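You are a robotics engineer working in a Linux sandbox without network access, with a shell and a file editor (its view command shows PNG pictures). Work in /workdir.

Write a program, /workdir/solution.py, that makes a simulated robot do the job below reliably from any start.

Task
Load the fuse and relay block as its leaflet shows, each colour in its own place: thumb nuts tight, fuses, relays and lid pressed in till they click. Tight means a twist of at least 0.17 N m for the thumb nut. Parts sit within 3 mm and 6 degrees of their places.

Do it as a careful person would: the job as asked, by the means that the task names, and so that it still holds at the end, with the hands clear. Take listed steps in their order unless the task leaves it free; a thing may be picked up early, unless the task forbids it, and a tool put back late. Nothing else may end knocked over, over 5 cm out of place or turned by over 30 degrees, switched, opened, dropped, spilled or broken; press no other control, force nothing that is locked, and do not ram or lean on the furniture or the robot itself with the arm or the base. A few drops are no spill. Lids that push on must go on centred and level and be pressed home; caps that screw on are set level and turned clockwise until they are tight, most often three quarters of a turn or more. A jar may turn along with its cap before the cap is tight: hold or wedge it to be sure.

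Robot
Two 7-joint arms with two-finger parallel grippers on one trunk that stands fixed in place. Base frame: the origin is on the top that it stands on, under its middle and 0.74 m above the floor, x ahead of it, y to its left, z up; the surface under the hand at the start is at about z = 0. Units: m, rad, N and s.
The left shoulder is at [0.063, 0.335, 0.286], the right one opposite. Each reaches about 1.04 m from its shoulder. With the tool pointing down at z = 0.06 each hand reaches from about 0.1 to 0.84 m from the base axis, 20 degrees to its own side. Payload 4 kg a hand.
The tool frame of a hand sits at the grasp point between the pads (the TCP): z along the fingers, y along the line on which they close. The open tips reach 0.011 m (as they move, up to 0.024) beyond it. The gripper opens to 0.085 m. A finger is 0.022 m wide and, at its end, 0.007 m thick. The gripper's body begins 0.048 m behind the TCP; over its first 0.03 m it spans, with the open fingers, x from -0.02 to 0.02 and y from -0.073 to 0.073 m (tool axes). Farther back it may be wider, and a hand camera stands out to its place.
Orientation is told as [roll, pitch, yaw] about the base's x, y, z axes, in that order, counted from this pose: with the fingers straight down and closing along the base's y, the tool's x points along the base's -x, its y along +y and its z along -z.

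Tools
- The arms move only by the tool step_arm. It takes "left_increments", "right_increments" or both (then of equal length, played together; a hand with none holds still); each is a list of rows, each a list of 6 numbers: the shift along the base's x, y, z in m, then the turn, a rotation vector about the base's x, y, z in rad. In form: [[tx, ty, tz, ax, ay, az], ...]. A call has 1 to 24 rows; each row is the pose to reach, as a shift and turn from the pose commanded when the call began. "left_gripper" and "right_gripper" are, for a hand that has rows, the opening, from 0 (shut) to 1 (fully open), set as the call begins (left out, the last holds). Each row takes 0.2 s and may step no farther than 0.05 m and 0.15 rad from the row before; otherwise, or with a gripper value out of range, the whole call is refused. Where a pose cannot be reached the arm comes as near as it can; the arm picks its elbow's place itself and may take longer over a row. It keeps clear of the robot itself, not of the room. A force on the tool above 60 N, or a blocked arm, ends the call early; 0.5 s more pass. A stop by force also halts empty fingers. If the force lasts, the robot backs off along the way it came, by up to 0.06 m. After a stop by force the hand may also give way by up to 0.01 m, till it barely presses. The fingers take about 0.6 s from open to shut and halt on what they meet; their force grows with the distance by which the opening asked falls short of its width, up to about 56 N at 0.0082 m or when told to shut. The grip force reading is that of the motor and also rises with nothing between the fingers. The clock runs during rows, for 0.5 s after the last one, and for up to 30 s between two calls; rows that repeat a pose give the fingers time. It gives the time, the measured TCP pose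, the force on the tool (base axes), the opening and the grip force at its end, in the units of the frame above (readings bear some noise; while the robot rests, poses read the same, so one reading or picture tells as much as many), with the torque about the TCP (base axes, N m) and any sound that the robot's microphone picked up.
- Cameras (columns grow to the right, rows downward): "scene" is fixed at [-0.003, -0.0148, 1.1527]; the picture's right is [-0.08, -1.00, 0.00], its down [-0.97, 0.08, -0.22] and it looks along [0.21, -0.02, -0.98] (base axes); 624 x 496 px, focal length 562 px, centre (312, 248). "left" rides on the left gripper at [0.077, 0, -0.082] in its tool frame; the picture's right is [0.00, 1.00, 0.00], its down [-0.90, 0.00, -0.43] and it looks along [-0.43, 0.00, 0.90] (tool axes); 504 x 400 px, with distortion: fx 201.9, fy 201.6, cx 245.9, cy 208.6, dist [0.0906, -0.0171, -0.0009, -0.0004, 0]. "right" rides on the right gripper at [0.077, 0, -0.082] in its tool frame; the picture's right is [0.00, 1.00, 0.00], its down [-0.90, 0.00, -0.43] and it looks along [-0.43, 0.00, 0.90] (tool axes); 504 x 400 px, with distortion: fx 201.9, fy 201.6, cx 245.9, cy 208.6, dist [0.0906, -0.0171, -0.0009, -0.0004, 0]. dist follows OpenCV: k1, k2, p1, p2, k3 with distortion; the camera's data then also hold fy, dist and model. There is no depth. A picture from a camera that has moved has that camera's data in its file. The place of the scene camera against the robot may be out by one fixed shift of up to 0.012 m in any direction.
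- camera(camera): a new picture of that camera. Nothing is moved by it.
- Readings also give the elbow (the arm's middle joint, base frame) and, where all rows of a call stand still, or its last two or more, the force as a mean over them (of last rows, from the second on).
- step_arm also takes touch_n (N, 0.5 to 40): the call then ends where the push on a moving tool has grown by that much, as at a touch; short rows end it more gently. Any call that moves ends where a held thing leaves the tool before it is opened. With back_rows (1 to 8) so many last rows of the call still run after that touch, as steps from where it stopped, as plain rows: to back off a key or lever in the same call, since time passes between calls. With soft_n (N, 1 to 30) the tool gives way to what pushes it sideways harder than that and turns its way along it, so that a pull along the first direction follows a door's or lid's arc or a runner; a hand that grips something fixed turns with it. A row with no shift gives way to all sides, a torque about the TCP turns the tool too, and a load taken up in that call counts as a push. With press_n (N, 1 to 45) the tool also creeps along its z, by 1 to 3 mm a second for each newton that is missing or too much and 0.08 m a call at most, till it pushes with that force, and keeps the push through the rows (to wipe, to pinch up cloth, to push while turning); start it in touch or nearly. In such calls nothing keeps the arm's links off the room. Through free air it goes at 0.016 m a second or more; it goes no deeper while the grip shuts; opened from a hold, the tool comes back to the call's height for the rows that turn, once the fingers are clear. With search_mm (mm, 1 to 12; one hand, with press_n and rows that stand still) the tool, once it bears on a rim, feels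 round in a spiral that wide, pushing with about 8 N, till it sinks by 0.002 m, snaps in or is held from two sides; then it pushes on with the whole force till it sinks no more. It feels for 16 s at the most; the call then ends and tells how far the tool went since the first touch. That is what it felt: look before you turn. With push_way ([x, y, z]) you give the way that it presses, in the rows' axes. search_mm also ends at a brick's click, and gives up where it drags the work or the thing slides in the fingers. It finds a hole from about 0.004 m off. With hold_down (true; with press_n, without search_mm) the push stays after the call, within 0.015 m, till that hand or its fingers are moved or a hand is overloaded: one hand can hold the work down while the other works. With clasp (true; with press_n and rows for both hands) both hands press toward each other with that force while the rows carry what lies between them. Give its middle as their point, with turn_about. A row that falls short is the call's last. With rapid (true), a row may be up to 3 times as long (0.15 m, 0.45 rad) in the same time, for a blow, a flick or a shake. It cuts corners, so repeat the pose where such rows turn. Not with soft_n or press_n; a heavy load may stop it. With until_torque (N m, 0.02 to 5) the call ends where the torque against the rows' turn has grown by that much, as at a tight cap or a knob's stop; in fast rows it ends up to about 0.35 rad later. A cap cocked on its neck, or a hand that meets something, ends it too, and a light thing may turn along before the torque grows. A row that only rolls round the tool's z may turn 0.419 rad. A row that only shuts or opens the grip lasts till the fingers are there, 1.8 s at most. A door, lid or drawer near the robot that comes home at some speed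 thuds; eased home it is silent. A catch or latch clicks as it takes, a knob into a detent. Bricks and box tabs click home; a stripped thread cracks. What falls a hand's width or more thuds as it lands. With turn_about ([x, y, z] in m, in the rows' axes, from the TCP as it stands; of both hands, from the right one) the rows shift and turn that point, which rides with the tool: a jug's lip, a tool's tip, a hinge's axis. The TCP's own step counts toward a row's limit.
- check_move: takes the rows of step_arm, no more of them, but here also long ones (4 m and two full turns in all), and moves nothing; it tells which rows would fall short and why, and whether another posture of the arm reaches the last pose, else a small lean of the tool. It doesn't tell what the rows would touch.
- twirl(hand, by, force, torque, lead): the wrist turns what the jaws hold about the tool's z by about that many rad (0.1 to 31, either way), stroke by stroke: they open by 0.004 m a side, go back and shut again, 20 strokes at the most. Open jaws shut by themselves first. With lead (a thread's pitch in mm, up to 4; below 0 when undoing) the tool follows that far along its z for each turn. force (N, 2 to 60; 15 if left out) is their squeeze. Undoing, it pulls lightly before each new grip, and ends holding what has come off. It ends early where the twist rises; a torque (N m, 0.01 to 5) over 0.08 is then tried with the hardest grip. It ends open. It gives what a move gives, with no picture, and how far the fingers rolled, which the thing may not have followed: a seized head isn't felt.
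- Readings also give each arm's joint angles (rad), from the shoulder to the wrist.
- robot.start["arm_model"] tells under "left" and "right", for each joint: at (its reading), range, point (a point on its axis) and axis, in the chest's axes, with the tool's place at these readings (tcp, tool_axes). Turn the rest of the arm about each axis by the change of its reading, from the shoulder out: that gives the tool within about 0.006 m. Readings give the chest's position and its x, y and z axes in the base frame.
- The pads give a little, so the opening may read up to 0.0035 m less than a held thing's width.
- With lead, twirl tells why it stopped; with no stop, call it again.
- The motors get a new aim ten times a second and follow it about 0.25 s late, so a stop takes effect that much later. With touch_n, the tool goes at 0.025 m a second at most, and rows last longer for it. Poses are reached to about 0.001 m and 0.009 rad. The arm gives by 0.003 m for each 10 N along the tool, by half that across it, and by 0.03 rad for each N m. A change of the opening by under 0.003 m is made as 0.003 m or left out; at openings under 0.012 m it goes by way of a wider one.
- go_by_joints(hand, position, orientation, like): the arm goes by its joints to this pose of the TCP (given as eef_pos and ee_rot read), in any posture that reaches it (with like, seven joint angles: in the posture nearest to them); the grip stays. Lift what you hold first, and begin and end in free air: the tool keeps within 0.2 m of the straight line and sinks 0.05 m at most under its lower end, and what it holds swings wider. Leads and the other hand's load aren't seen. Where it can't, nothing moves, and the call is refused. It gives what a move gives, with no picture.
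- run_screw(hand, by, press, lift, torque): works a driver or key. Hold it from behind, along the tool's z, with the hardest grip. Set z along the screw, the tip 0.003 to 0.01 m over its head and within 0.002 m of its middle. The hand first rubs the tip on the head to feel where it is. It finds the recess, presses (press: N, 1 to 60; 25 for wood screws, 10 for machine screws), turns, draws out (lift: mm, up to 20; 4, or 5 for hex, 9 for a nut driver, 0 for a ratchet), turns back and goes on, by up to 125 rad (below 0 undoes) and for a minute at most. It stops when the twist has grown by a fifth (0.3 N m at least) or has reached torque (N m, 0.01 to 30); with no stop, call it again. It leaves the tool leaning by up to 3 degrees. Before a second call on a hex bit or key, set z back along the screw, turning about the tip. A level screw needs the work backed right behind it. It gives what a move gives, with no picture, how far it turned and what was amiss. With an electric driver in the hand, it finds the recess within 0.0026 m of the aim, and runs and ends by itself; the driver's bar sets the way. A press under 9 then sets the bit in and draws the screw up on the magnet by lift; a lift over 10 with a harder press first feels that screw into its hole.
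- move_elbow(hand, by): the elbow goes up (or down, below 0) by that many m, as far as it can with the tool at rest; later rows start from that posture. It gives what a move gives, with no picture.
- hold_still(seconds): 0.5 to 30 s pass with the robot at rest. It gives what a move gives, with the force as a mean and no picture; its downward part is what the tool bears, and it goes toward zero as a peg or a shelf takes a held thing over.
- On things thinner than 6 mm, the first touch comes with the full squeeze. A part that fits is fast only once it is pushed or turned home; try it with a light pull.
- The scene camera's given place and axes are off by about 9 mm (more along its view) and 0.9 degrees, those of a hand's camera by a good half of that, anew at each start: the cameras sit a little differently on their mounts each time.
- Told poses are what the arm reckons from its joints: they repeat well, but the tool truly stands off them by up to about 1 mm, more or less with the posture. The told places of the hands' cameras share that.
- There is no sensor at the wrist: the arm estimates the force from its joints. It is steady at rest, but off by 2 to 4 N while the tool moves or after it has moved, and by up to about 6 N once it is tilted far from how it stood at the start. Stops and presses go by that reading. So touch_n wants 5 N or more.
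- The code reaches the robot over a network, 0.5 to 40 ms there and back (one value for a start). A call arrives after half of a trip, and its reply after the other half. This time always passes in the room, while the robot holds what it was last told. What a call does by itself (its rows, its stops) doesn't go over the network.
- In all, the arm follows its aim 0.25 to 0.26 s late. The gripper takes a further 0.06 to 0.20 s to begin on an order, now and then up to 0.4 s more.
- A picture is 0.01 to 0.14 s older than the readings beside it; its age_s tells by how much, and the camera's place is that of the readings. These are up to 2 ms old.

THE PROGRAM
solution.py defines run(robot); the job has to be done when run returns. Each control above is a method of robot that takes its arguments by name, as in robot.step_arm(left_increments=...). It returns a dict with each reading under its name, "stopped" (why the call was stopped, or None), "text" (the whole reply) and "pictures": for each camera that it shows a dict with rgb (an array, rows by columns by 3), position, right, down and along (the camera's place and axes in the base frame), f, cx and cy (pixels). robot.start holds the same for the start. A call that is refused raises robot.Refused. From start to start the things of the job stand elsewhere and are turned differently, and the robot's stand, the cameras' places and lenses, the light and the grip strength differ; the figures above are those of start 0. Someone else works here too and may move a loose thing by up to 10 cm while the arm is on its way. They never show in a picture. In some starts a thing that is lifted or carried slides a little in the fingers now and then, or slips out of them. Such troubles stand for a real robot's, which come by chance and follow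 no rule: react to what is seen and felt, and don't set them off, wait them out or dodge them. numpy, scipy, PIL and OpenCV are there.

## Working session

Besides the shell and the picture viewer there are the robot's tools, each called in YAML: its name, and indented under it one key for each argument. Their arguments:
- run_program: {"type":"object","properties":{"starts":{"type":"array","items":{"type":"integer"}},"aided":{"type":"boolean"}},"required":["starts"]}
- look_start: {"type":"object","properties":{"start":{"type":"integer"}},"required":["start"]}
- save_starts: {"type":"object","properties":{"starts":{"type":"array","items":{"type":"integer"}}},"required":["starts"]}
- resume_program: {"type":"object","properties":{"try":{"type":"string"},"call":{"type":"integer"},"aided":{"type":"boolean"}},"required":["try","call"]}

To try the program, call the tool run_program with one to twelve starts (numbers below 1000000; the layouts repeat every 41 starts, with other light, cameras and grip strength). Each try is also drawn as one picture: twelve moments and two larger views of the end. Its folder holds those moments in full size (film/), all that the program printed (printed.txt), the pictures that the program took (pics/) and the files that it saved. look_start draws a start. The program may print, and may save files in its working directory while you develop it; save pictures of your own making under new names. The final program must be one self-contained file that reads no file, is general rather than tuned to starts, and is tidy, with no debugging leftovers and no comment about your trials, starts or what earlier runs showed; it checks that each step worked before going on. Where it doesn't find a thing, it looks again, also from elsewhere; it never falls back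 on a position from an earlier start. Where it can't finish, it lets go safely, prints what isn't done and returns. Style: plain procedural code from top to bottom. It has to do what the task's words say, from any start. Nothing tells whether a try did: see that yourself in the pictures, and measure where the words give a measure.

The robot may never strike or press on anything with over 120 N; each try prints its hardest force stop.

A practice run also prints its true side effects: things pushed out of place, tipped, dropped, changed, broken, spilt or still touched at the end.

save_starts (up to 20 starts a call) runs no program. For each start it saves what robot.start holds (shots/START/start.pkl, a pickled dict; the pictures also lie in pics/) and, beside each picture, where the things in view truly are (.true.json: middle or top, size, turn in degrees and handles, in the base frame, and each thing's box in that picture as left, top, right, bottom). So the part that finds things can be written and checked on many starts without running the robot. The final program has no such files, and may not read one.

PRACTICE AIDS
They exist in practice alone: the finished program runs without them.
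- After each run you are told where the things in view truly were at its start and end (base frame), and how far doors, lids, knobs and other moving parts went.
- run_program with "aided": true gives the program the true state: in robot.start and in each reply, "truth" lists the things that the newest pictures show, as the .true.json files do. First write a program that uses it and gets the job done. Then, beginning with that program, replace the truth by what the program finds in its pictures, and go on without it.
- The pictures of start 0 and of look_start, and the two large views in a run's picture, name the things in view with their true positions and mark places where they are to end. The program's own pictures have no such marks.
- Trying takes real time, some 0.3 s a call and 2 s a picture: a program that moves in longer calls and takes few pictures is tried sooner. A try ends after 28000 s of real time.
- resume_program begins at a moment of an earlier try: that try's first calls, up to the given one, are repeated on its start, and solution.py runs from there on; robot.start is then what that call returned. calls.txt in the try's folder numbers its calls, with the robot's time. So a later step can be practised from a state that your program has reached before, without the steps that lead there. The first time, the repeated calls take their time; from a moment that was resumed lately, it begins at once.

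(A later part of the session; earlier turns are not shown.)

```bash
cd /workdir && cat src/00_head.py src/10_geometry.py src/20_clearance.py
```

```text
"""Loads the fuse and relay block as its leaflet shows.

Both hand cameras are calibrated on the block, the top is surveyed and the leaflet is read.
Then main fuse, thumb nuts, fuses, relays and lid are fitted in the leaflet's order.
A pose is a pair (position, rotation matrix) in the base frame; units are m, rad and N.
"""
import contextlib
import functools
import itertools

import cv2
import numpy as np
from scipy.linalg import block_diag
from scipy.optimize import least_squares, linear_sum_assignment
from scipy.spatial.transform import Rotation

HANDS = ("left", "right")
OTHER = {"left": "right", "right": "left"}
X, Y, Z = np.eye(3)

# The robot.
TOOL_DOWN = np.diag([-1.0, 1.0, -1.0])
UPPER_ARM, FOREARM, WRIST_TO_TCP = 0.421, 0.314, 0.309
FULL_OPENING = 0.085
CAMERA_IN_TOOL = np.array([0.077, 0.0, -0.082])
CAMERA_AXES = np.array([[0, -0.903, -0.43], [1, 0, 0], [0, -0.43, 0.903]])
POST = [(np.array([-0.017, 0, 0.095]), np.eye(3), np.array([0.095, 0.03, 0.018])),
        (np.zeros(3), np.eye(3), np.array([0.036, 0.036, 0.3]))]
MAST = (0.1 * Z, np.array([-0.15, 0, 0.72]), 0.03)

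# The block, in its own frame: origin on the top under its middle, x toward the studs.
DECK_Z, POCKET_RIM_Z, POCKET_FLOOR_Z, PLINTH_Z = 0.0445, 0.0428, 0.037, 0.052
DECK_HALF = (0.077, 0.117)
FUSE_POCKETS = [(x, y) for x in (-0.005, -0.051) for y in (0.101, 0.073, 0.045, 0.017)]
RELAY_POCKETS = [(x, y) for x in (0.049, 0.0, -0.049) for y in (-0.0397, -0.0897)]
POCKETS = ([(x, y, 0.015, 0.0049) for x, y in FUSE_POCKETS]
           + [(x, y, 0.0115, 0.0145) for x, y in RELAY_POCKETS])
STUDS = [(0.0524, 0.077), (0.0524, 0.026)]

FUSE_COLOURS, RELAY_COLOURS = ["red", "yellow", "green", "blue"], ["black", "purple", "teal"]

# The leaflet's stand.
LEAFLET_WIDTH, LEAFLET_LENGTH, LEAFLET_SLOPE = 0.42, 0.305, np.radians(60)

# Things in their own frames, upright and centred, in mm: layers of one colour (None: the thing's own),
# each made of prisms (middle, half size, number of sides).
SHAPES = {
    "fuse": [(None, [((0, 0, 6.2), (4.5, 14.5, 10.8), 4)]),
             ("steel", [((0, y, -10.8), (0.5, 4, 6.2), 4) for y in (-8, 8)])],
    "relay": [(None, [((0, 0, 6), (11, 14, 13), 4)]),
              ("pins", [((x, y, -13), (0.5, 3.2, 6), 4) for x in (-5.5, 5.5) for y in (-8, 8)])],
    "thumb nut": [(None, [((0, 0, 7), (12.5, 12.5, 5.5), 12)]), ("brass", [((0, 0, -5.5), (8, 8, 7), 8)])],
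    "main fuse": [(None, [((0, 0, 0), (14.5, 9.5, 7), 4)]),
                  ("copper", [((x, 0, -6), (9.7, 8.5, 1), 4) for x in (-24.2, 24.2)])],
    "lid": [(None, [((0, 0, -10), (121, 81, 26), 4)]), ("dark", [((0, 0, 26), (7, 35, 10), 4)])],
    "handle": [(None, [((0, 0, 0), (7, 35, 10), 4)])],
    "rack": [(None, [((0, 0, 0), (55, 90, 9), 4)])],
    "leaflet": [(None, [((0, 0, 0), (152, 210, 2), 4)])],
}
PLUGS, PIN_LENGTH = ("fuse", "relay"), 0.012
HANDLE_Z, PROPPED_LID_Z = 0.026, 0.041

QUARTER = np.array([[0, -1.0, 0], [1, 0, 0], [0, 0, 1]])
ON_ITS_FACE = np.array([[0, 0, -1.0], [0, 1, 0], [1, 0, 0]])
ON_ITS_EDGE = np.array([[1, 0, 0], [0, 0, -1.0], [0, 1, 0]])
UPRIGHT, UPSIDE_DOWN = np.eye(3), np.diag([1.0, -1, -1])
ROLLING = Rotation.from_euler("x", 108, degrees=True).as_matrix()

# The ways in which each kind of thing can lie, the usual one first.
SIDES = {"fuse": np.array([ON_ITS_FACE, ON_ITS_EDGE, UPSIDE_DOWN]),
         "relay": np.array([ON_ITS_FACE, ON_ITS_EDGE, UPSIDE_DOWN, UPRIGHT]),
         "thumb nut": np.array([UPRIGHT, UPSIDE_DOWN, ROLLING.T, ON_ITS_EDGE]),
         "main fuse": np.array([UPRIGHT, UPSIDE_DOWN, ON_ITS_EDGE]),
         "lid": np.array([UPRIGHT]), "rack": np.array([UPRIGHT])}

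# The tilts, in degrees, from which a thing that is let go falls upright.
RIGHTS_ITSELF = {"thumb nut": [15], "main fuse": [30, 60, 75]}

# The faces by which each kind can be held, in mm: a frame whose y is the closing line, the faces' middle
# in the thing's frame, and their half size in that frame.
ROUND = [Rotation.from_euler("z", angle, degrees=True).as_matrix() for angle in range(0, 180, 30)]
GRIP_FACES = {
    "fuse": [(UPRIGHT, (0, 0, 6.2), (4.5, 14.5, 10.8)), (QUARTER, (0, 0, 6.2), (14.5, 4.5, 10.8)),
             (ON_ITS_EDGE, (0, 0, 0), (3, 17, 12))],
    "relay": [(UPRIGHT, (0, 0, 6), (11, 14, 13)), (QUARTER, (0, 0, 6), (14, 11, 13)), (ON_ITS_EDGE, (0, 0, 0), (6, 19, 9))],
    "thumb nut": [(way, (0, 0, 7), (6, 12.3, 5.5)) for way in ROUND] + [(ON_ITS_EDGE, (0, 0, 0), (6, 12.5, 6))],
    "main fuse": [(UPRIGHT, (0, 0, 0), (12, 9.5, 7)), (ON_ITS_EDGE, (0, 0, 0), (12, 7, 9.5))],
    "lid": [(QUARTER, (0, 0, 26), (12, 7, 10))],
}
GRIP_DEPTH = {"thumb nut": -0.001, "main fuse": -0.004, "lid": 0.019}

# Per kind, the heights of its middle: where the fingers let go of it in the block, and when it is home.
LET_GO_Z = {"fuse": 0.046, "relay": 0.051, "thumb nut": 0.0735, "main fuse": 0.059, "lid": 0.0735}
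ENTRY = {"fuse": 0.0155, "relay": 0.0125, "thumb nut": 0.002, "main fuse": 0.0105, "lid": 0.007}
HOME_Z = {"fuse": 0.042, "relay": 0.046, "thumb nut": 0.0665, "main fuse": 0.059, "lid": 0.0723}

# Colours: hue and its spread in degrees, and the saturation that counts as full.
HUES = {"red": (2, 9, 0.6), "orange": (24, 5, 0.65), "wood": (33, 7, 0.3), "yellow": (53, 9, 0.7),
        "green": (129, 16, 0.48), "teal": (180, 16, 0.55), "blue": (222, 16, 0.55), "purple": (271, 18, 0.35)}

HOVER = 0.04
POOR_GRIP, FAINT = -3.5, 0.12
NUT_TORQUE, NUT_PITCH_MM = 0.25, 1.25
SEARCH_HEIGHTS = {"rack": (0.018,), "lid": (0.05,)}

RANDOM = np.random.default_rng(1)

now = {}        # the newest readings
shoulder = {}   # per hand, where its shoulder is
mount = {}      # per hand, how its camera sits off its told place: shift and turn
white = {}      # per camera, the gains that make the block's deck neutral
block = {}      # per hand, the block's pose as that hand finds it
fixtures = {}   # by name, the boxes of things that are in the way
parts = []      # the job's things
undone = []     # the steps that are still to do
setbacks = []   # hands and tool poses that have failed for the thing being fitted
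held = {}       # per hand, the part in it, its pose in the tool frame and the width held
# ---------------------------------------------------------------- geometry

def turn(vector):
    return Rotation.from_rotvec(vector).as_matrix()


def turn_of(matrix):
    return Rotation.from_matrix(matrix).as_rotvec()


def length(vector):
    return np.linalg.norm(vector, axis=-1)


def unit(vector):
    return vector / np.maximum(length(vector), 1e-12)[..., None]


def wrap(angle):
    return (angle + np.pi) % (2 * np.pi) - np.pi


def about_z(angle):
    return turn(np.multiply.outer(angle, Z))


def chain(a, b):
    """The pose b, given in the frame a. Either may be an array of poses."""
    return a[0] + np.einsum("...ij,...j->...i", a[1], b[0]), a[1] @ b[1]


def invert(pose):
    back = np.swapaxes(pose[1], -1, -2)
    return -np.einsum("...ij,...j->...i", back, pose[0]), back


def place(pose, points):
    return pose[0][..., None, :] + points @ np.swapaxes(pose[1], -1, -2)


def shifted(pose, shift):
    return pose[0] + shift, pose[1]


def pick_out(poses, index):
    return poses[0][index], poses[1][index]


def gap_between(a, b):
    return length(a[0] - b[0]), length(turn_of(a[1] @ np.swapaxes(b[1], -1, -2)))


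def corners(half):
    return np.array(list(itertools.product((-1, 1), repeat=3))) * half


def box(pose, middle, half):
    return pose[0] + pose[1] @ np.array(middle, float), pose[1], np.array(half, float)


def box_distance(points, a_box):
    beyond = np.abs((points - a_box[0]) @ a_box[1]) - a_box[2]
    return length(np.maximum(beyond, 0)) + np.minimum(beyond.max(-1), 0)


def rod_distance(points, rod):
    start, end, radius = rod
    along = np.clip((points - start) @ (end - start) / ((end - start) @ (end - start)), 0, 1)
    return length(points - start - along[..., None] * (end - start)) - radius


def crosses(start, end, a_box):
    """Whether the lines from start to end pass through the box."""
    a, b = (start - a_box[0]) @ a_box[1], (end - a_box[0]) @ a_box[1]
    way = np.where(b == a, 1e-12, b - a)
    enter, leave = (-np.sign(way) * a_box[2] - a) / way, (np.sign(way) * a_box[2] - a) / way
    return np.maximum(enter.max(-1), 0) < np.minimum(leave.min(-1), 1)


def combinations(*lists):
    return [grid.ravel() for grid in np.meshgrid(*lists)]
# ---------------------------------------------------------------- reach and clearance

def tool_pose(hand):
    rotation = Rotation.from_euler("xyz", now[hand + "_ee_rot"]).as_matrix() @ TOOL_DOWN
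    return np.array(now[hand + "_eef_pos"], float), rotation


def opening(hand):
    return now[hand + "_gripper_width"]


def tip_reach(width):
    """How far the fingertips stand beyond the TCP: they swing forward as they shut."""
    return np.sqrt(0.0575 ** 2 - (width / 2 - 0.0057) ** 2) - 0.033


@functools.cache
def hand_balls(width):
    """The hand as balls (x, y, z, radius) in the tool frame; the radii hold a margin."""
    tip, balls = tip_reach(width), []
    for side in (-1, 1):
        for back in np.linspace(0, 0.036, 7):
            for out in (0, 0.0075 + back / 7):
                balls += [(x, side * (width / 2 + out), tip - back, 0)
                          for x in np.linspace(-0.011, 0.011, 4)]
        joints = np.array([(width / 2 + 0.007, tip - 0.046), (width / 2 + 0.024, tip - 0.053),
                           (0.054 + width / 7, -0.075), (0.035, -0.085)])
        for start, end, count in zip(joints, joints[1:], (2, 4, 2)):
            for y, z in np.linspace(start, end, count, endpoint=False):
                balls += [(x, side * y, z, 0.010) for x in (-0.0115, 0.0115)]
    balls += [(0, y, -0.071, 0.024) for y in (-0.02, 0, 0.02)]
    balls += [(0, 0, z, 0.045) for z in np.arange(-0.115, -0.28, -0.03)]
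    balls += [(-0.046, y, z, 0.017) for y in (-0.009, 0.009) for z in (-0.094, -0.113)]
    balls += [(0.081, 0, -0.098, 0.025), (0.055, 0, -0.118, 0.015), (0, 0, -WRIST_TO_TCP, 0.07)]
    balls += [(0.056, y, -0.158, 0.028) for y in (-0.026, 0, 0.026)]
    return np.array(balls)


def robot_rods(hand):
    """What of the robot a hand has to keep off: the arms' feet, the post and, if the hand is named, the other arm."""
    rods = [(shoulder[h] * [1, 1, 0], shoulder[h] * [1, 1, 0.5], 0.053) for h in HANDS]
    rods += [(shoulder[h] * [1, 1, 0.6], shoulder[h], 0.068) for h in HANDS]
    rods += [(-0.05 * Z, 0.025 * Z, 0.052), MAST]
    if hand:
        tcp, rotation = tool_pose(OTHER[hand])
        elbow, wrist = np.array(now[OTHER[hand] + "_elbow"]), tcp - WRIST_TO_TCP * rotation[:, 2]
        rods += [(shoulder[OTHER[hand]], elbow, 0.08), (elbow, wrist, 0.08), (wrist, tcp, 0.11)]
    return rods


def clearances(hand, poses, balls, boxes, floor=0.0):
    """For the top, each box and each piece of the robot: its least distance from the balls at each tool pose,
    good up to 0.03 m."""
    points = place(poses, balls[:, :3])
    low, high = points.min(0) - balls[:, 3:] - 0.031, points.max(0) + balls[:, 3:] + 0.031
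    shapes = [(a_box, box_distance) for a_box in boxes + POST] + [(rod, rod_distance) for rod in robot_rods(hand)]
    least = np.ones((len(shapes) + 1, len(points)))
    least[-1] = (points[..., 2] - floor - balls[:, 3]).min(-1)
    for k, (shape, distance) in enumerate(shapes):
        ends = place(shape, corners(shape[2])) if distance is box_distance else np.add.outer(
            [-shape[2], shape[2]], np.array(shape[:2])).reshape(4, 3)
        near = ((ends.max(0) > low) & (ends.min(0) < high)).all(1)
        if near.any():
            least[k] = (distance(points[:, near], shape) - balls[near, 3]).min(-1)
    return least


def clearance(hand, poses, balls, boxes, floor=0.0):
    return clearances(hand, poses, balls, boxes, floor).min(0)


def obstacles(without=None):
    return ([a_box for group in fixtures.values() for a_box in group]
            + [a_box for part in parts if part["pose"] and part is not without for a_box in part_boxes(part)])


def arm_terms(hand, poses):
    """Tool poses as the arm has them: the wrist's bearing, distance and height from the
    arm's foot, the tool's lean (two numbers) and its twist, 0 with the camera outward."""
    wrist = poses[0] - WRIST_TO_TCP * poses[1][..., 2] - shoulder[hand] * [1, 1, 0]
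    bearing = np.arctan2(wrist[..., 1], wrist[..., 0])
    rotation = about_z(-bearing) @ poses[1]
    axis = np.cross(-Z, rotation[..., 2])
    lean = unit(axis) * np.arctan2(length(axis), -rotation[..., 2, 2])[..., None]
    upright = turn(-lean) @ rotation
    twist = np.arctan2(upright[..., 1, 0], upright[..., 0, 0])
    return np.stack([bearing, length(wrist[..., :2]), wrist[..., 2], lean[..., 0], lean[..., 1], twist], -1)


def poses_of_terms(hand, terms):
    lean = turn(np.concatenate([terms[..., 3:5], 0 * terms[..., :1]], -1))
    rotation = about_z(terms[..., 0]) @ lean @ about_z(terms[..., 5] + np.pi) @ TOOL_DOWN
    wrist = np.stack([terms[..., 1] * np.cos(terms[..., 0]), terms[..., 1] * np.sin(terms[..., 0]),
                      terms[..., 2]], -1) + shoulder[hand] * [1, 1, 0]
    return wrist + WRIST_TO_TCP * rotation[..., 2], rotation


def strain(hand, poses):
    """How awkward each pose is for the arm: 0 is easy, and infinite is out of reach."""
    terms = arm_terms(hand, poses)
    bearing, out, rise = terms[..., 0], terms[..., 1], terms[..., 2] - shoulder[hand][2]
    span = np.hypot(out, rise)
    inner = np.arccos(np.clip((FOREARM ** 2 + span ** 2 - UPPER_ARM ** 2) / (2 * FOREARM * span), -1, 1))
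    slope = np.arctan2(rise, out) - inner
    forearm = np.stack([np.cos(slope) * np.cos(bearing), np.cos(slope) * np.sin(bearing), np.sin(slope)], -1)
    bend = np.arccos(np.clip((forearm * poses[1][..., 2]).sum(-1), -1, 1))
    upper = np.arctan2(out - FOREARM * np.cos(slope), rise - FOREARM * np.sin(slope))
    elbow = shoulder[hand] + UPPER_ARM * (about_z(bearing) @ turn(np.multiply.outer(upper, Y)) @ Z)
    cost = (np.maximum(0.29 - out, 0) * 20 + np.maximum(span - 0.66, 0) * 15 + np.maximum(bend - 1.65, 0) * 3
            + np.maximum(0.25 - bend, 0) * 2 + np.maximum(np.abs(terms[..., 5]) - 2.5, 0)
            + np.maximum(np.abs(bearing) - 1.3, 0) * 2 + np.maximum(0.2 - upper, 0) * 2
            + np.maximum(0.24 - rod_distance(elbow, MAST), 0) * 12)
    for name, (position, rotation) in setbacks:
        alike = (length(poses[0] - position) < 0.02) & ((poses[1] * rotation).sum((-1, -2)) > 2.9)
        cost = cost + 1.2 * (name == hand) * alike
    inward = bearing * (-1 if hand == "left" else 1)
    behind_post = (inward > 1.45) & (out * np.sin(inward) > 0.17)
    return np.where((out > 0.254) & (span < 0.718) & (bend < 1.97) & (np.abs(bearing) < 2.2) & ~behind_post,
                    cost, np.inf)
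```

```bash
cd /workdir && cat src/65_grips.py
```

```text
# ---------------------------------------------------------------- choosing grips

@functools.cache
def grips(kind):
    """Ways to hold a kind of thing, as a table of arrays: the tool's pose in the thing's frame, the width
    held, a value for how well the pads bear, and a number shared by grips of the same orientation."""
    groups = []
    for frame, middle, half in GRIP_FACES[kind]:
        half = np.array(half) / 1000
        face = plane((np.zeros(3), ON_ITS_EDGE), half[0] - 0.0003, half[2] - 0.0003, 0.0008).reshape(-1, 3)
        across, depth = combinations(np.arange(-8, 9) * 0.002, np.arange(-6, 16) * 0.001)
        for angle, flip in itertools.product(np.radians(np.arange(0, 360, 15)), (0, np.pi)):
            rotation = turn(angle * Y) @ TOOL_DOWN @ about_z(flip)
            x, _, z = (face @ rotation).T
            area = ((np.abs(x - across[:, None]) < 0.011) & (z < depth[:, None])).mean(1) * 4 * half[0] * half[2]
            tcp = np.stack([across, 0 * across, depth - tip_reach(2 * half[1])], 1)
            position, rotation = tcp @ (frame @ rotation).T + np.array(middle) / 1000, frame @ rotation
            tips = position[:, 2] + tip_reach(2 * half[1]) * rotation[2, 2] - 0.011 * abs(rotation[2, 0])
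            groups.append(among({
                "position": position, "rotation": np.repeat([rotation], len(area), 0),
                "width": np.full(len(area), 2 * half[1]), "sort": np.full(len(area), len(groups)),
                "endwise": np.full(len(area), frame is ON_ITS_EDGE and kind in PLUGS),
                "value": 3 * np.sqrt(ramp(area, 3e-5, 2e-4)) - 40 * np.abs(across) - 2 * (frame is ON_ITS_EDGE),
            }, (area > 4e-5) & ((tips > GRIP_DEPTH["lid"] - 0.0005) | (kind != "lid"))))
    return {name: np.concatenate([group[name] for group in groups]) for name in groups[0]}


def among(table, index):
    return {name: values[index] for name, values in table.items()}


def valued(table, change):
    """The grips with their values changed, without those that have become impossible."""
    return among(dict(table, value=table["value"] + change), np.isfinite(table["value"] + change))


def best_of_each_sort(table, count):
    order = np.argsort(-table["value"])
    order = order[np.sort(np.unique(table["sort"][order], return_index=True)[1])]
    return [among(table, k) for k in order[:count]]


def tools_for(pose, grip):
    return chain(pose, (grip["position"], grip["rotation"]))


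def off_the_top(pose, table):
    """The grips that come from above and keep the fingertips off the top, with the thing at this pose."""
    position, rotation = tools_for(pose, table)
    x, y, z = rotation[:, 2].T
    tips = position[:, 2] + tip_reach(table["width"]) * z - 0.011 * np.abs(x) - (table["width"] / 2 + 0.012) * np.abs(y)
    palm = position[:, 2] - 0.094 * z - np.maximum(0.046 * x, -0.09 * x) - 0.017
    usable = (tips > 0.0012) & (palm > 0) & (z < -0.2) & (np.abs(y) < np.where(table["endwise"], 0.12, 0.55))
    return among(table, usable)


def room(tools, widths, boxes):
    """How much room the hand has at each pose, opened so wide, and on its way down to it."""
    least = np.zeros(len(tools[0]))
    for width in np.unique(widths):
        each, balls = np.flatnonzero(np.broadcast_to(widths, least.shape) == width), hand_balls(width)
        for some in np.array_split(each, len(each) // 400 + 1) if len(each) else []:
            poses = pick_out(tools, some)
            least[some] = np.minimum(clearance(None, poses, balls, boxes, -0.006),
                                     clearance(None, shifted(poses, HOVER * Z), balls[balls[:, 3] > 0.02], boxes))
    return least


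def tightness(least):
    return np.where(least > 0.0008, 2.5 * ramp(least, 0.006, 0.0008), np.inf)


def fitting_grips(part, pose, seat):
    """Per hand, the grips that can take a thing from the top at this pose and set it into the block."""
    kind = part["kind"]
    table = off_the_top(pose, grips(kind))
    lean = np.arccos(np.clip(-table["rotation"][:, 2, 2], -1, 1))
    if kind in PLUGS:
        table = valued(table, np.where(lean < 0.8, -ramp(lean, 0.55, 0.8), -np.inf))
    else:
        tips = table["position"] + tip_reach(table["width"])[:, None] * table["rotation"][:, :, 2]
        table = among(table, (lean < 0.01) & (length(tips - GRIP_DEPTH[kind] * Z) < 0.0005))
    table = among(table, np.tile(np.arange(len(table["value"])), 2))
    table["turn"] = np.repeat([0, np.pi], len(table["value"]) // 2)
    table["sort"] = 2 * table["sort"] + (table["turn"] > 0)
    tools = tools_for(chain(seat, (np.zeros(3), about_z(table["turn"]))), table)
    cost = 0.3 * tightness(room(tools, table["width"] + 0.007, obstacles(part)))
    return {hand: valued(table, -cost - strain(hand, tools)) for hand in HANDS} if len(cost) else {}


def with_gaps(part, pose, table, gaps):
    """The grips that fit between the thing's neighbours, each with the best gap for the open fingers."""
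    tools, boxes = tools_for(pose, table), obstacles(part)
    costs = np.full((len(gaps), len(table["value"])), np.inf)
    for k, gap in enumerate(gaps):
        left = costs.min(0) > 250 * (0.008 - gap)
        costs[k, left] = tightness(room(pick_out(tools, left), table["width"][left] + 2 * gap, boxes)) + 250 * (0.008 - gap)
    return valued(dict(table, gap=np.array(gaps)[costs.argmin(0)]), -costs.min(0))


def within_reach(hand, pose, table):
    return valued(table, -strain(hand, tools_for(pose, table))) if len(table["value"]) else table


def direct_plans(part, seat):
    """Plans that take a thing from where it lies straight into the block, the best first."""
    plans = []
    for hand, table in fitting_grips(part, part["pose"], seat).items():
        table = with_gaps(part, part["pose"], within_reach(hand, part["pose"], table), (0.008, 0.005))
        plans += [dict(grip, hand=hand) for grip in best_of_each_sort(table, 4)]
    return sorted(plans, key=lambda plan: -plan["value"])


def set_down_turns(part):
    """The turns with which a thing may be set down, in groups, the best first. In the first group it comes
    to lie in its usual way; each later group is a halfway stop toward the one before."""
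    kind, rotation = part["kind"], part["pose"][1]
    up = rotation[2]
    if kind in PLUGS:
        return [[ON_ITS_FACE, ON_ITS_FACE @ about_z(np.pi)][::1 if up[0] > 0 else -1], [rotation]]
    axes = [np.cross(unit(up * [1, 1, 0]), Z)] if kind == "thumb nut" and abs(up[2]) < 0.9 else [Y, -Y]
    tipped = [turn(angle * axis) for angle in np.radians(RIGHTS_ITSELF.get(kind, [])) for axis in axes if np.cos(angle) > up[2]]
    on_edge = [[turn(np.pi / 2 * axes[0])]] if kind == "thumb nut" and up[2] < -0.5 else []
    return [[UPRIGHT] + tipped] + on_edge + [[rotation]]


def turning_grips(kind, pose, side):
    """The grips that can take a thing at this pose and set it down so turned."""
    laid = resting(kind, 0, 0, side)
    table = off_the_top(pose, off_the_top(laid, grips(kind)))
    return valued(table, -0.75 * (2 + tools_for(pose, table)[1][:, 2, 2] + tools_for(laid, table)[1][:, 2, 2]))


def bare_spots(part):
    """Places on the top with room for this thing, however it is turned."""
    size = spread_for(part["kind"])[0]
    points = plane(shifted(block["left"], 0.05 * X + 0.005 * Z), 0.28, 0.52, 0.04).reshape(-1, 3)
    space = np.min([box_distance(points, a_box) for a_box in obstacles(part) + sight_blockers(part)], 0)
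    return points[(space > min(size + 0.018, 0.15)) & on_top(points, min(size + 0.05, 0.13))]


def free_spots(part, side, tables):
    """Places and yaws at which a thing lying on this side could be taken with either hand's grips, with their values."""
    boxes, points = obstacles(part), bare_spots(part)
    spot, yaws = combinations(np.arange(len(points)), np.arange(12) * np.pi / 6)
    poses = resting(part["kind"], points[spot, 0], points[spot, 1], about_z(yaws) @ side)
    values = np.full(len(spot), -np.inf)
    for hand, table in tables.items():
        for grip in best_of_each_sort(table, 2):
            tools = tools_for(poses, grip)
            value = grip["value"] - 2 * strain(hand, tools)
            left = value > np.maximum(values, value.max() - 3)
            value[left] -= 2 * tightness(room(pick_out(tools, left), grip["width"] + 0.024, boxes))
            values[left] = np.maximum(values[left], value[left])
    return points[spot], yaws, values


def laying_plans(part, side, points, yaws, values):
    """Plans that set a thing down, so turned, at one of these places and yaws."""
    kind, pose, plans = part["kind"], part["pose"], []
    poses = resting(kind, points[:, 0], points[:, 1], about_z(yaws) @ side)
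    table = with_gaps(part, pose, turning_grips(kind, pose, side), (0.008, 0.005, 0.003))
    for hand in HANDS:
        for grip in best_of_each_sort(within_reach(hand, pose, table), 4):
            tools = tools_for(poses, grip)
            total = grip["value"] + values - strain(hand, tools)
            best = np.argsort(-total)[:40]
            total = total[best] - tightness(room(pick_out(tools, best), grip["width"] + 0.012, obstacles(part)))
            if grip["value"] > POOR_GRIP and np.isfinite(total.max()):
                plans.append(dict(grip, hand=hand, value=total.max(), spot=pick_out(poses, best[total.argmax()])))
    return plans


def staging_plan(part, seat):
    """The best plan to lay a thing out on the bare top, ready to go into the block or else to be turned further."""
    kind, onward = part["kind"], None
    for sides in set_down_turns(part):
        lying = resting(kind, 0, 0, sides[0] if onward else SIDES[kind][0])
        if onward:
            tables = dict.fromkeys(HANDS, max((turning_grips(kind, lying, side) for side in onward),
                                              key=lambda table: table["value"].max(initial=-np.inf)))
        else:
            tables = fitting_grips(part, lying, seat)
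        points, yaws, values = free_spots(part, lying[1], tables)
        values = values - length(points - part["pose"][0]) - 2 * length(points - seat[0]) + RANDOM.uniform(0, 0.3, len(values))
        spots = np.argsort(-values)[:min(np.isfinite(values).sum(), 400)]
        for side in sides if len(spots) else []:
            plans = laying_plans(part, side, points[spots], yaws[spots], values[spots])
            if plans:
                return max(plans, key=lambda plan: plan["value"])
        onward = sides
    return None


def slides(part):
    """The ways in which a thing can slide along what it lies on: headings, distances, and costs by how well
    it could be taken at the end."""
    kind, pose, boxes = part["kind"], part["pose"], obstacles(part)
    heading, far = combinations(np.radians(np.arange(0, 360, 15)), [0.02, 0.035, 0.06, 0.1, 0.14])
    strokes = far[:, None] * (about_z(heading) @ X)
    path = place(pose, part_outline(kind)) + np.multiply.outer(np.linspace(0, 1, 12), strokes)[:, :, None]
    space = np.min([box_distance(path, a_box).min(-1) for a_box in boxes + sight_blockers(part)], 0)
    free = (space.min(0) > min(space[0, 0], 0) - 0.0015) & on_top(pose[0] + strokes, 0.06)
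    ease, table = 25 * far - 6, turning_grips(kind, pose, pose[1])
    for grip in best_of_each_sort(among(table, ~table["endwise"]), 16):
        tools = tools_for((pose[0] + strokes, np.repeat([pose[1]], len(far), 0)), grip)
        ease = np.maximum(ease, grip["value"] - tightness(room(tools, grip["width"] + 0.016, boxes))
                          - np.min([strain(hand, tools) for hand in HANDS], 0))
    cost = 2 * ramp(space[-1], 0.03, 0) + 8 * np.maximum(far, 0.06 - far) - ease + RANDOM.uniform(0, 0.5, len(far))
    return heading[free], far[free], cost[free]


def nudge_plan(part):
    """The best way to push or rake a thing toward open space with the shut fingertips: hand, tool pose and stroke."""
    middle, outline, boxes = part["pose"][0], place(part["pose"], part_outline(part["kind"])), obstacles(part)
    headings, distances, costs = slides(part)
    if not len(costs):
        return None
    slide, yaw, lean, rake, height = combinations(np.arange(len(costs)), np.arange(4) * np.pi / 2, np.arange(-2, 3) * 0.3,
                                                  np.arange(-3, 4) * 0.3, support_at(middle) + np.array([0.0025, 0.012]))
    way, slant = about_z(headings[slide]) @ X, np.outer(lean, X) + np.outer(rake, Y)
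    rotation = about_z(headings[slide]) @ turn(slant) @ about_z(yaw) @ TOOL_DOWN
    drop = np.abs(rotation[:, 2, :2]) @ [0.011, 0.0075]
    over = outline[:, 2:] - height
    behind = np.where(over > 0.003, (middle - outline) @ way.T + over * np.tan(np.maximum(rake, 0)), 0).max(0)
    tips = middle * [1, 1, 0] - (behind[:, None] + 0.014) * way + np.outer(height + drop, Z)
    tools, strokes = (tips - tip_reach(0) * rotation[:, :, 2], rotation), (distances[slide, None] + 0.004) * way
    strains = np.array([np.maximum(strain(hand, tools), strain(hand, shifted(tools, strokes))) for hand in HANDS])
    cost = np.where(behind > 0.003, costs[slide] + length(slant) + 40 * (height + drop) + strains.min(0), np.inf)
    best, least = None, np.inf
    for some in np.array_split(np.argsort(cost), len(cost) // 200):
        if cost[some[0]] < least:
            total = cost[some] + tightness(np.min([room(shifted(pick_out(tools, some), share * strokes[some]), 0.0, boxes)
                                                   for share in np.linspace(0, 1, 5)], 0))
            if total.min() < least:
                best, least = some[total.argmin()], total.min()
    return None if best is None else (HANDS[strains[:, best].argmin()], pick_out(tools, best), strokes[best])
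```

```bash
cd /workdir && cat src/70_handling.py
```

```text
# ---------------------------------------------------------------- taking things and setting them down

def lose(part, near, dropped=False):
    part.update(pose=None, near=near, dropped=dropped or part["dropped"], laid_out=False)


def hard_to_read(part):
    """Whether a thing leans or lies on something, so that its pose is less sure."""
    position, rotation = part["pose"]
    if part["kind"] == "lid":
        return position[2] > PROPPED_LID_Z
    return support_at(position) >= DECK_Z or np.abs(rotation[2]).max() < 0.97


def close_ups(robot, target, count, distances=(0.19, 0.25)):
    """Pictures of a place from nearby, from ways that differ."""
    circle = np.radians(np.arange(0, 360, 30)) + RANDOM.uniform(0, 0.5)
    bearing, elevation, spin, distance = combinations(circle, np.radians([50, 65, 80]), [0, np.pi], distances)
    candidates = looking_at(target, distance, bearing, elevation, spin)
    points = plane((target, np.eye(3)), 0.04, 0.04, 0.02).reshape(-1, 3)
    poses = {hand: free_for_looking(hand, candidates) for hand in HANDS}
    quality = {hand: np.sqrt(sight_quality(poses[hand], points) + 1e-4).mean(1) / (1 + strain(hand, poses[hand]))
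               for hand in HANDS if len(poses[hand][0])}
    if not quality:
        return []
    hand, views = max(quality, key=lambda name: np.sort(quality[name])[-12:].sum()), []
    ways = unit(chain(poses[hand], (CAMERA_IN_TOOL, CAMERA_AXES))[0] - target)
    for _ in range(count + 2):
        k = int(quality[hand].argmax())
        quality[hand] *= ramp(length(ways - ways[k]), 0, 0.8)
        if len(views) < count and reach_out(robot, hand, pick_out(poses[hand], k), FULL_OPENING):
            views.append(snap(robot, hand))
    return views


def find_again(part, views):
    """Finds a small thing that may have been shoved a little; if the views don't show it, it is left where it was."""
    known, part["pose"] = part["pose"], None
    search([part], views, known[0], (0.06, 0.06), (0.009, 0.02))
    if not part["pose"] or length(part["pose"][0] - known[0]) < 0.004:
        part["pose"] = known


def look_closer(robot, part):
    """Takes a close look at a thing and, if it has fallen, at what it may have hit."""
    views = close_ups(robot, part["pose"][0], 3)
    for other in others_near(part, part["pose"][0], 0.08 * part["dropped"]):
        if not other["done"] and other["kind"] not in SEARCH_HEIGHTS:
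            find_again(other, views)
    pose, _, fill = fit_thing(part, views, part_boxes(part)[0][0])
    if fill > 0.3:
        part["pose"] = pose
    elif fill < -0.1:
        lose(part, part["pose"][0])


def look_for(robot, part):
    """Looks for a thing that isn't where it was: close by, and then all over the top."""
    heights = SEARCH_HEIGHTS.get(part["kind"], (0.009, 0.02, 0.03, 0.054))
    near, unsure = part.pop("near", None), part["dropped"]
    if near is not None and part["kind"] == "lid":
        views = close_ups(robot, near * [1, 1, 0] + 0.08 * Z, 5, (0.27, 0.32))
        propped = lid_by_handle(part, views, near)
        if propped and propped[0][2] > PROPPED_LID_Z:
            part["pose"] = propped
        else:
            search([part], views, near, (0.28, 0.28), heights)
    elif near is not None:
        near = near * [1, 1, 0] + (support_at(near) + 0.015) * Z
        search([part], close_ups(robot, near, 3), near, (0.17, 0.17), heights)
    if not part["pose"]:
        for hand in HANDS:
            park(robot, hand)
        middle, unsure = block["left"][0] + 0.025 * X, True
        search([part], survey(robot, middle, (0.36, 0.66), 0.006), middle, (0.39, 0.59), heights, FAINT)
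    if part["pose"] and unsure and part["kind"] != "lid":
        look_closer(robot, part)


def still_there(part, view):
    """Checks a thing's pose in a close view, and improves it. A poor view doesn't count against a
    thing that has been looked for once and found in the same place."""
    pose, fill = refit(part, view, part["pose"])
    if part["kind"] == "lid" and hard_to_read(part) and fill > 0.04:
        return True
    if part["kind"] in PLUGS and abs(pose[1][2, 2]) < 0.8:
        end_for_end, other_fill = refit(part, view, chain(pose, (PIN_LENGTH * Z, UPSIDE_DOWN)))
        if other_fill > max(fill + 0.12, 0.45):
            part["pose"] = end_for_end
            return False
    shift, angle = gap_between(pose, part["pose"])
    doubted = part.pop("doubted", None)
    if fill > 0.04 and shift < 0.005 + spread_for(part["kind"])[0] / 20 and angle < 0.25:
        part["pose"] = pose
    elif doubted is None or length(doubted - part["pose"][0]) > 0.005:
        part["doubted"] = part["pose"][0]
        lose(part, part["pose"][0])
    return part["pose"] is not None


def rise(robot, hand, height, width=None):
    return go_straight(robot, hand, shifted(tool_pose(hand), height * Z), width, pace=0.02)


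def lower(robot, hand, goal, pace=0.003):
    """Lowers the hand to the goal, or till it touches something. Gives how far it stayed above the goal."""
    go_straight(robot, hand, goal, pace=pace, touch_n=7)
    return tool_pose(hand)[0][2] - goal[0][2]


def still_held(robot, hand):
    """Checks the grip. If the thing is gone, it is marked as lost and the hand is drawn up."""
    if -0.0045 < opening(hand) - held[hand]["width"] < 0.004:
        return True
    lose(held.pop(hand)["part"], tool_pose(hand)[0], dropped=True)
    rise(robot, hand, HOVER, opening(hand) + 0.015)
    return False


def take(robot, part, plan):
    """Goes over a thing, looks at it again, and lifts it. Tells whether it is in the hand."""
    hand, wide, goal = plan["hand"], plan["width"] + 2 * plan["gap"], tools_for(part["pose"], plan)
    if not reach_out(robot, hand, shifted(goal, HOVER * Z), wide, goal) or not still_there(part, snap(robot, hand)):
        return False
    goal = tools_for(part["pose"], plan)
    setbacks.append((hand, goal))
    if room((goal[0][None], goal[1][None]), wide, obstacles(part))[0] < -0.001:
        return False
    go_straight(robot, hand, shifted(goal, HOVER * Z))
    if lower(robot, hand, goal) > 0.003:
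        rise(robot, hand, HOVER)
        lose(part, part["pose"][0])
        return False
    if now["stopped"]:
        rise(robot, hand, 0.001)
    set_fingers(robot, hand, 0)
    position, rotation = invert((plan["position"], plan["rotation"]))
    position = position + (goal[0] - tool_pose(hand)[0]) @ goal[1] * [1, 0, 1]
    held[hand] = {"part": part, "pose": (position, rotation), "width": plan["width"],
                  "lay": plan["spot"][1] if "spot" in plan else part["pose"][1]}
    part.update(dropped=hard_to_read(part), pose=None, laid_out=False)
    if not still_held(robot, hand):
        return False
    if go_straight(robot, hand, shifted(tool_pose(hand), 0.012 * Z), pace=0.004, touch_n=25) and still_held(robot, hand):
        let_go(robot, hand, plan["gap"])
        lose(part, part["pose"][0], dropped=True)
    if hand in held:
        rise(robot, hand, HOVER - 0.012)
        if still_held(robot, hand):
            setbacks.pop()
    return hand in held


def carry(robot, hand, goal, height):
    """Takes the held thing to so high over the tool pose given. Tells whether it got there."""
    there = travel(robot, hand, shifted(goal, height * Z), None, goal)
    return still_held(robot, hand) and there


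def let_go(robot, hand, gap):
    """Opens the fingers and draws them up; the thing is taken to be where the hand had it."""
    entry = held.pop(hand)
    entry["part"]["pose"] = chain(tool_pose(hand), entry["pose"])
    set_fingers(robot, hand, opening(hand) + 2 * gap)
    rise(robot, hand, HOVER)


def set_down(robot, hand, spot):
    """Lays the held thing on the top and sees how it has come to lie. Tells whether the hand is empty."""
    part, goal = held[hand]["part"], chain(spot, invert(held[hand]["pose"]))
    if not carry(robot, hand, goal, HOVER):
        return hand not in held
    lower(robot, hand, shifted(goal, 0.0003 * Z))
    let_go(robot, hand, 0.006)
    part["dropped"] |= length(spot[1][2] * [0, 1, 1] if part["kind"] in PLUGS else spot[1][2, :2]) > 0.1
    part["pose"] = spot
    if part["dropped"]:
        lose(part, spot[0])
    else:
        still_there(part, snap(robot, hand))
    part["laid_out"] = True
    return True


def put_aside(robot, hand):
    """Lays the held thing on a free spot, turned as near to its usual way as the grip allows."""
    entry = held[hand]
    part, grip = entry["part"], dict(zip(("position", "rotation"), invert(entry["pose"])))
    points = bare_spots(part)
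    spot, yaws = combinations(np.arange(len(points)), np.arange(12) * np.pi / 6)
    poses = resting(part["kind"], points[spot, 0], points[spot, 1], about_z(yaws) @ entry["lay"])
    tools = tools_for(poses, grip)
    cost = strain(hand, tools) + 3 * length(poses[0] - tool_pose(hand)[0]) + tightness(room(tools, entry["width"] + 0.012, obstacles()))
    for k in np.argsort(cost)[:40:8]:
        if hand in held:
            set_down(robot, hand, pick_out(poses, k))
    if hand in held:
        lower(robot, hand, shifted(tool_pose(hand), -tool_pose(hand)[0][2] * Z))
        let_go(robot, hand, 0.006)
        lose(part, part["pose"][0], dropped=True)


def lay_out(robot, part, seat):
    """Moves a thing to where it can be taken for fitting; where the grip would be awkward, it is first
    pushed clear. Tells whether there was a way to try."""
    plan = staging_plan(part, seat)
    if not plan:
        return False
    awkward = plan["gap"] < 0.008 or (plan["endwise"] and part["kind"] == "fuse") or part["tries"] > 6
    if awkward and part["tries"] % 3 and support_at(part["pose"][0]) < DECK_Z and nudge(robot, part):
        return True
    if take(robot, part, plan) and not set_down(robot, plan["hand"], plan["spot"]):
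        put_aside(robot, plan["hand"])
    return True


def nudge(robot, part):
    """Pushes a thing that no grip can take toward open space. Tells whether there was a way to try."""
    plan = nudge_plan(part)
    if plan:
        hand, start, stroke = plan
        if reach_out(robot, hand, shifted(start, HOVER * Z), 0.0, start):
            if lower(robot, hand, start) < 0.002:
                go_straight(robot, hand, shifted(start, stroke), pace=0.003, touch_n=9)
            way = tool_pose(hand)[0] - start[0]
            go_straight(robot, hand, shifted(tool_pose(hand), -0.003 * unit(stroke)))
            rise(robot, hand, HOVER)
            lose(part, part["pose"][0] + way, dropped=True)
            setbacks.append((hand, start))
    return bool(plan)
```

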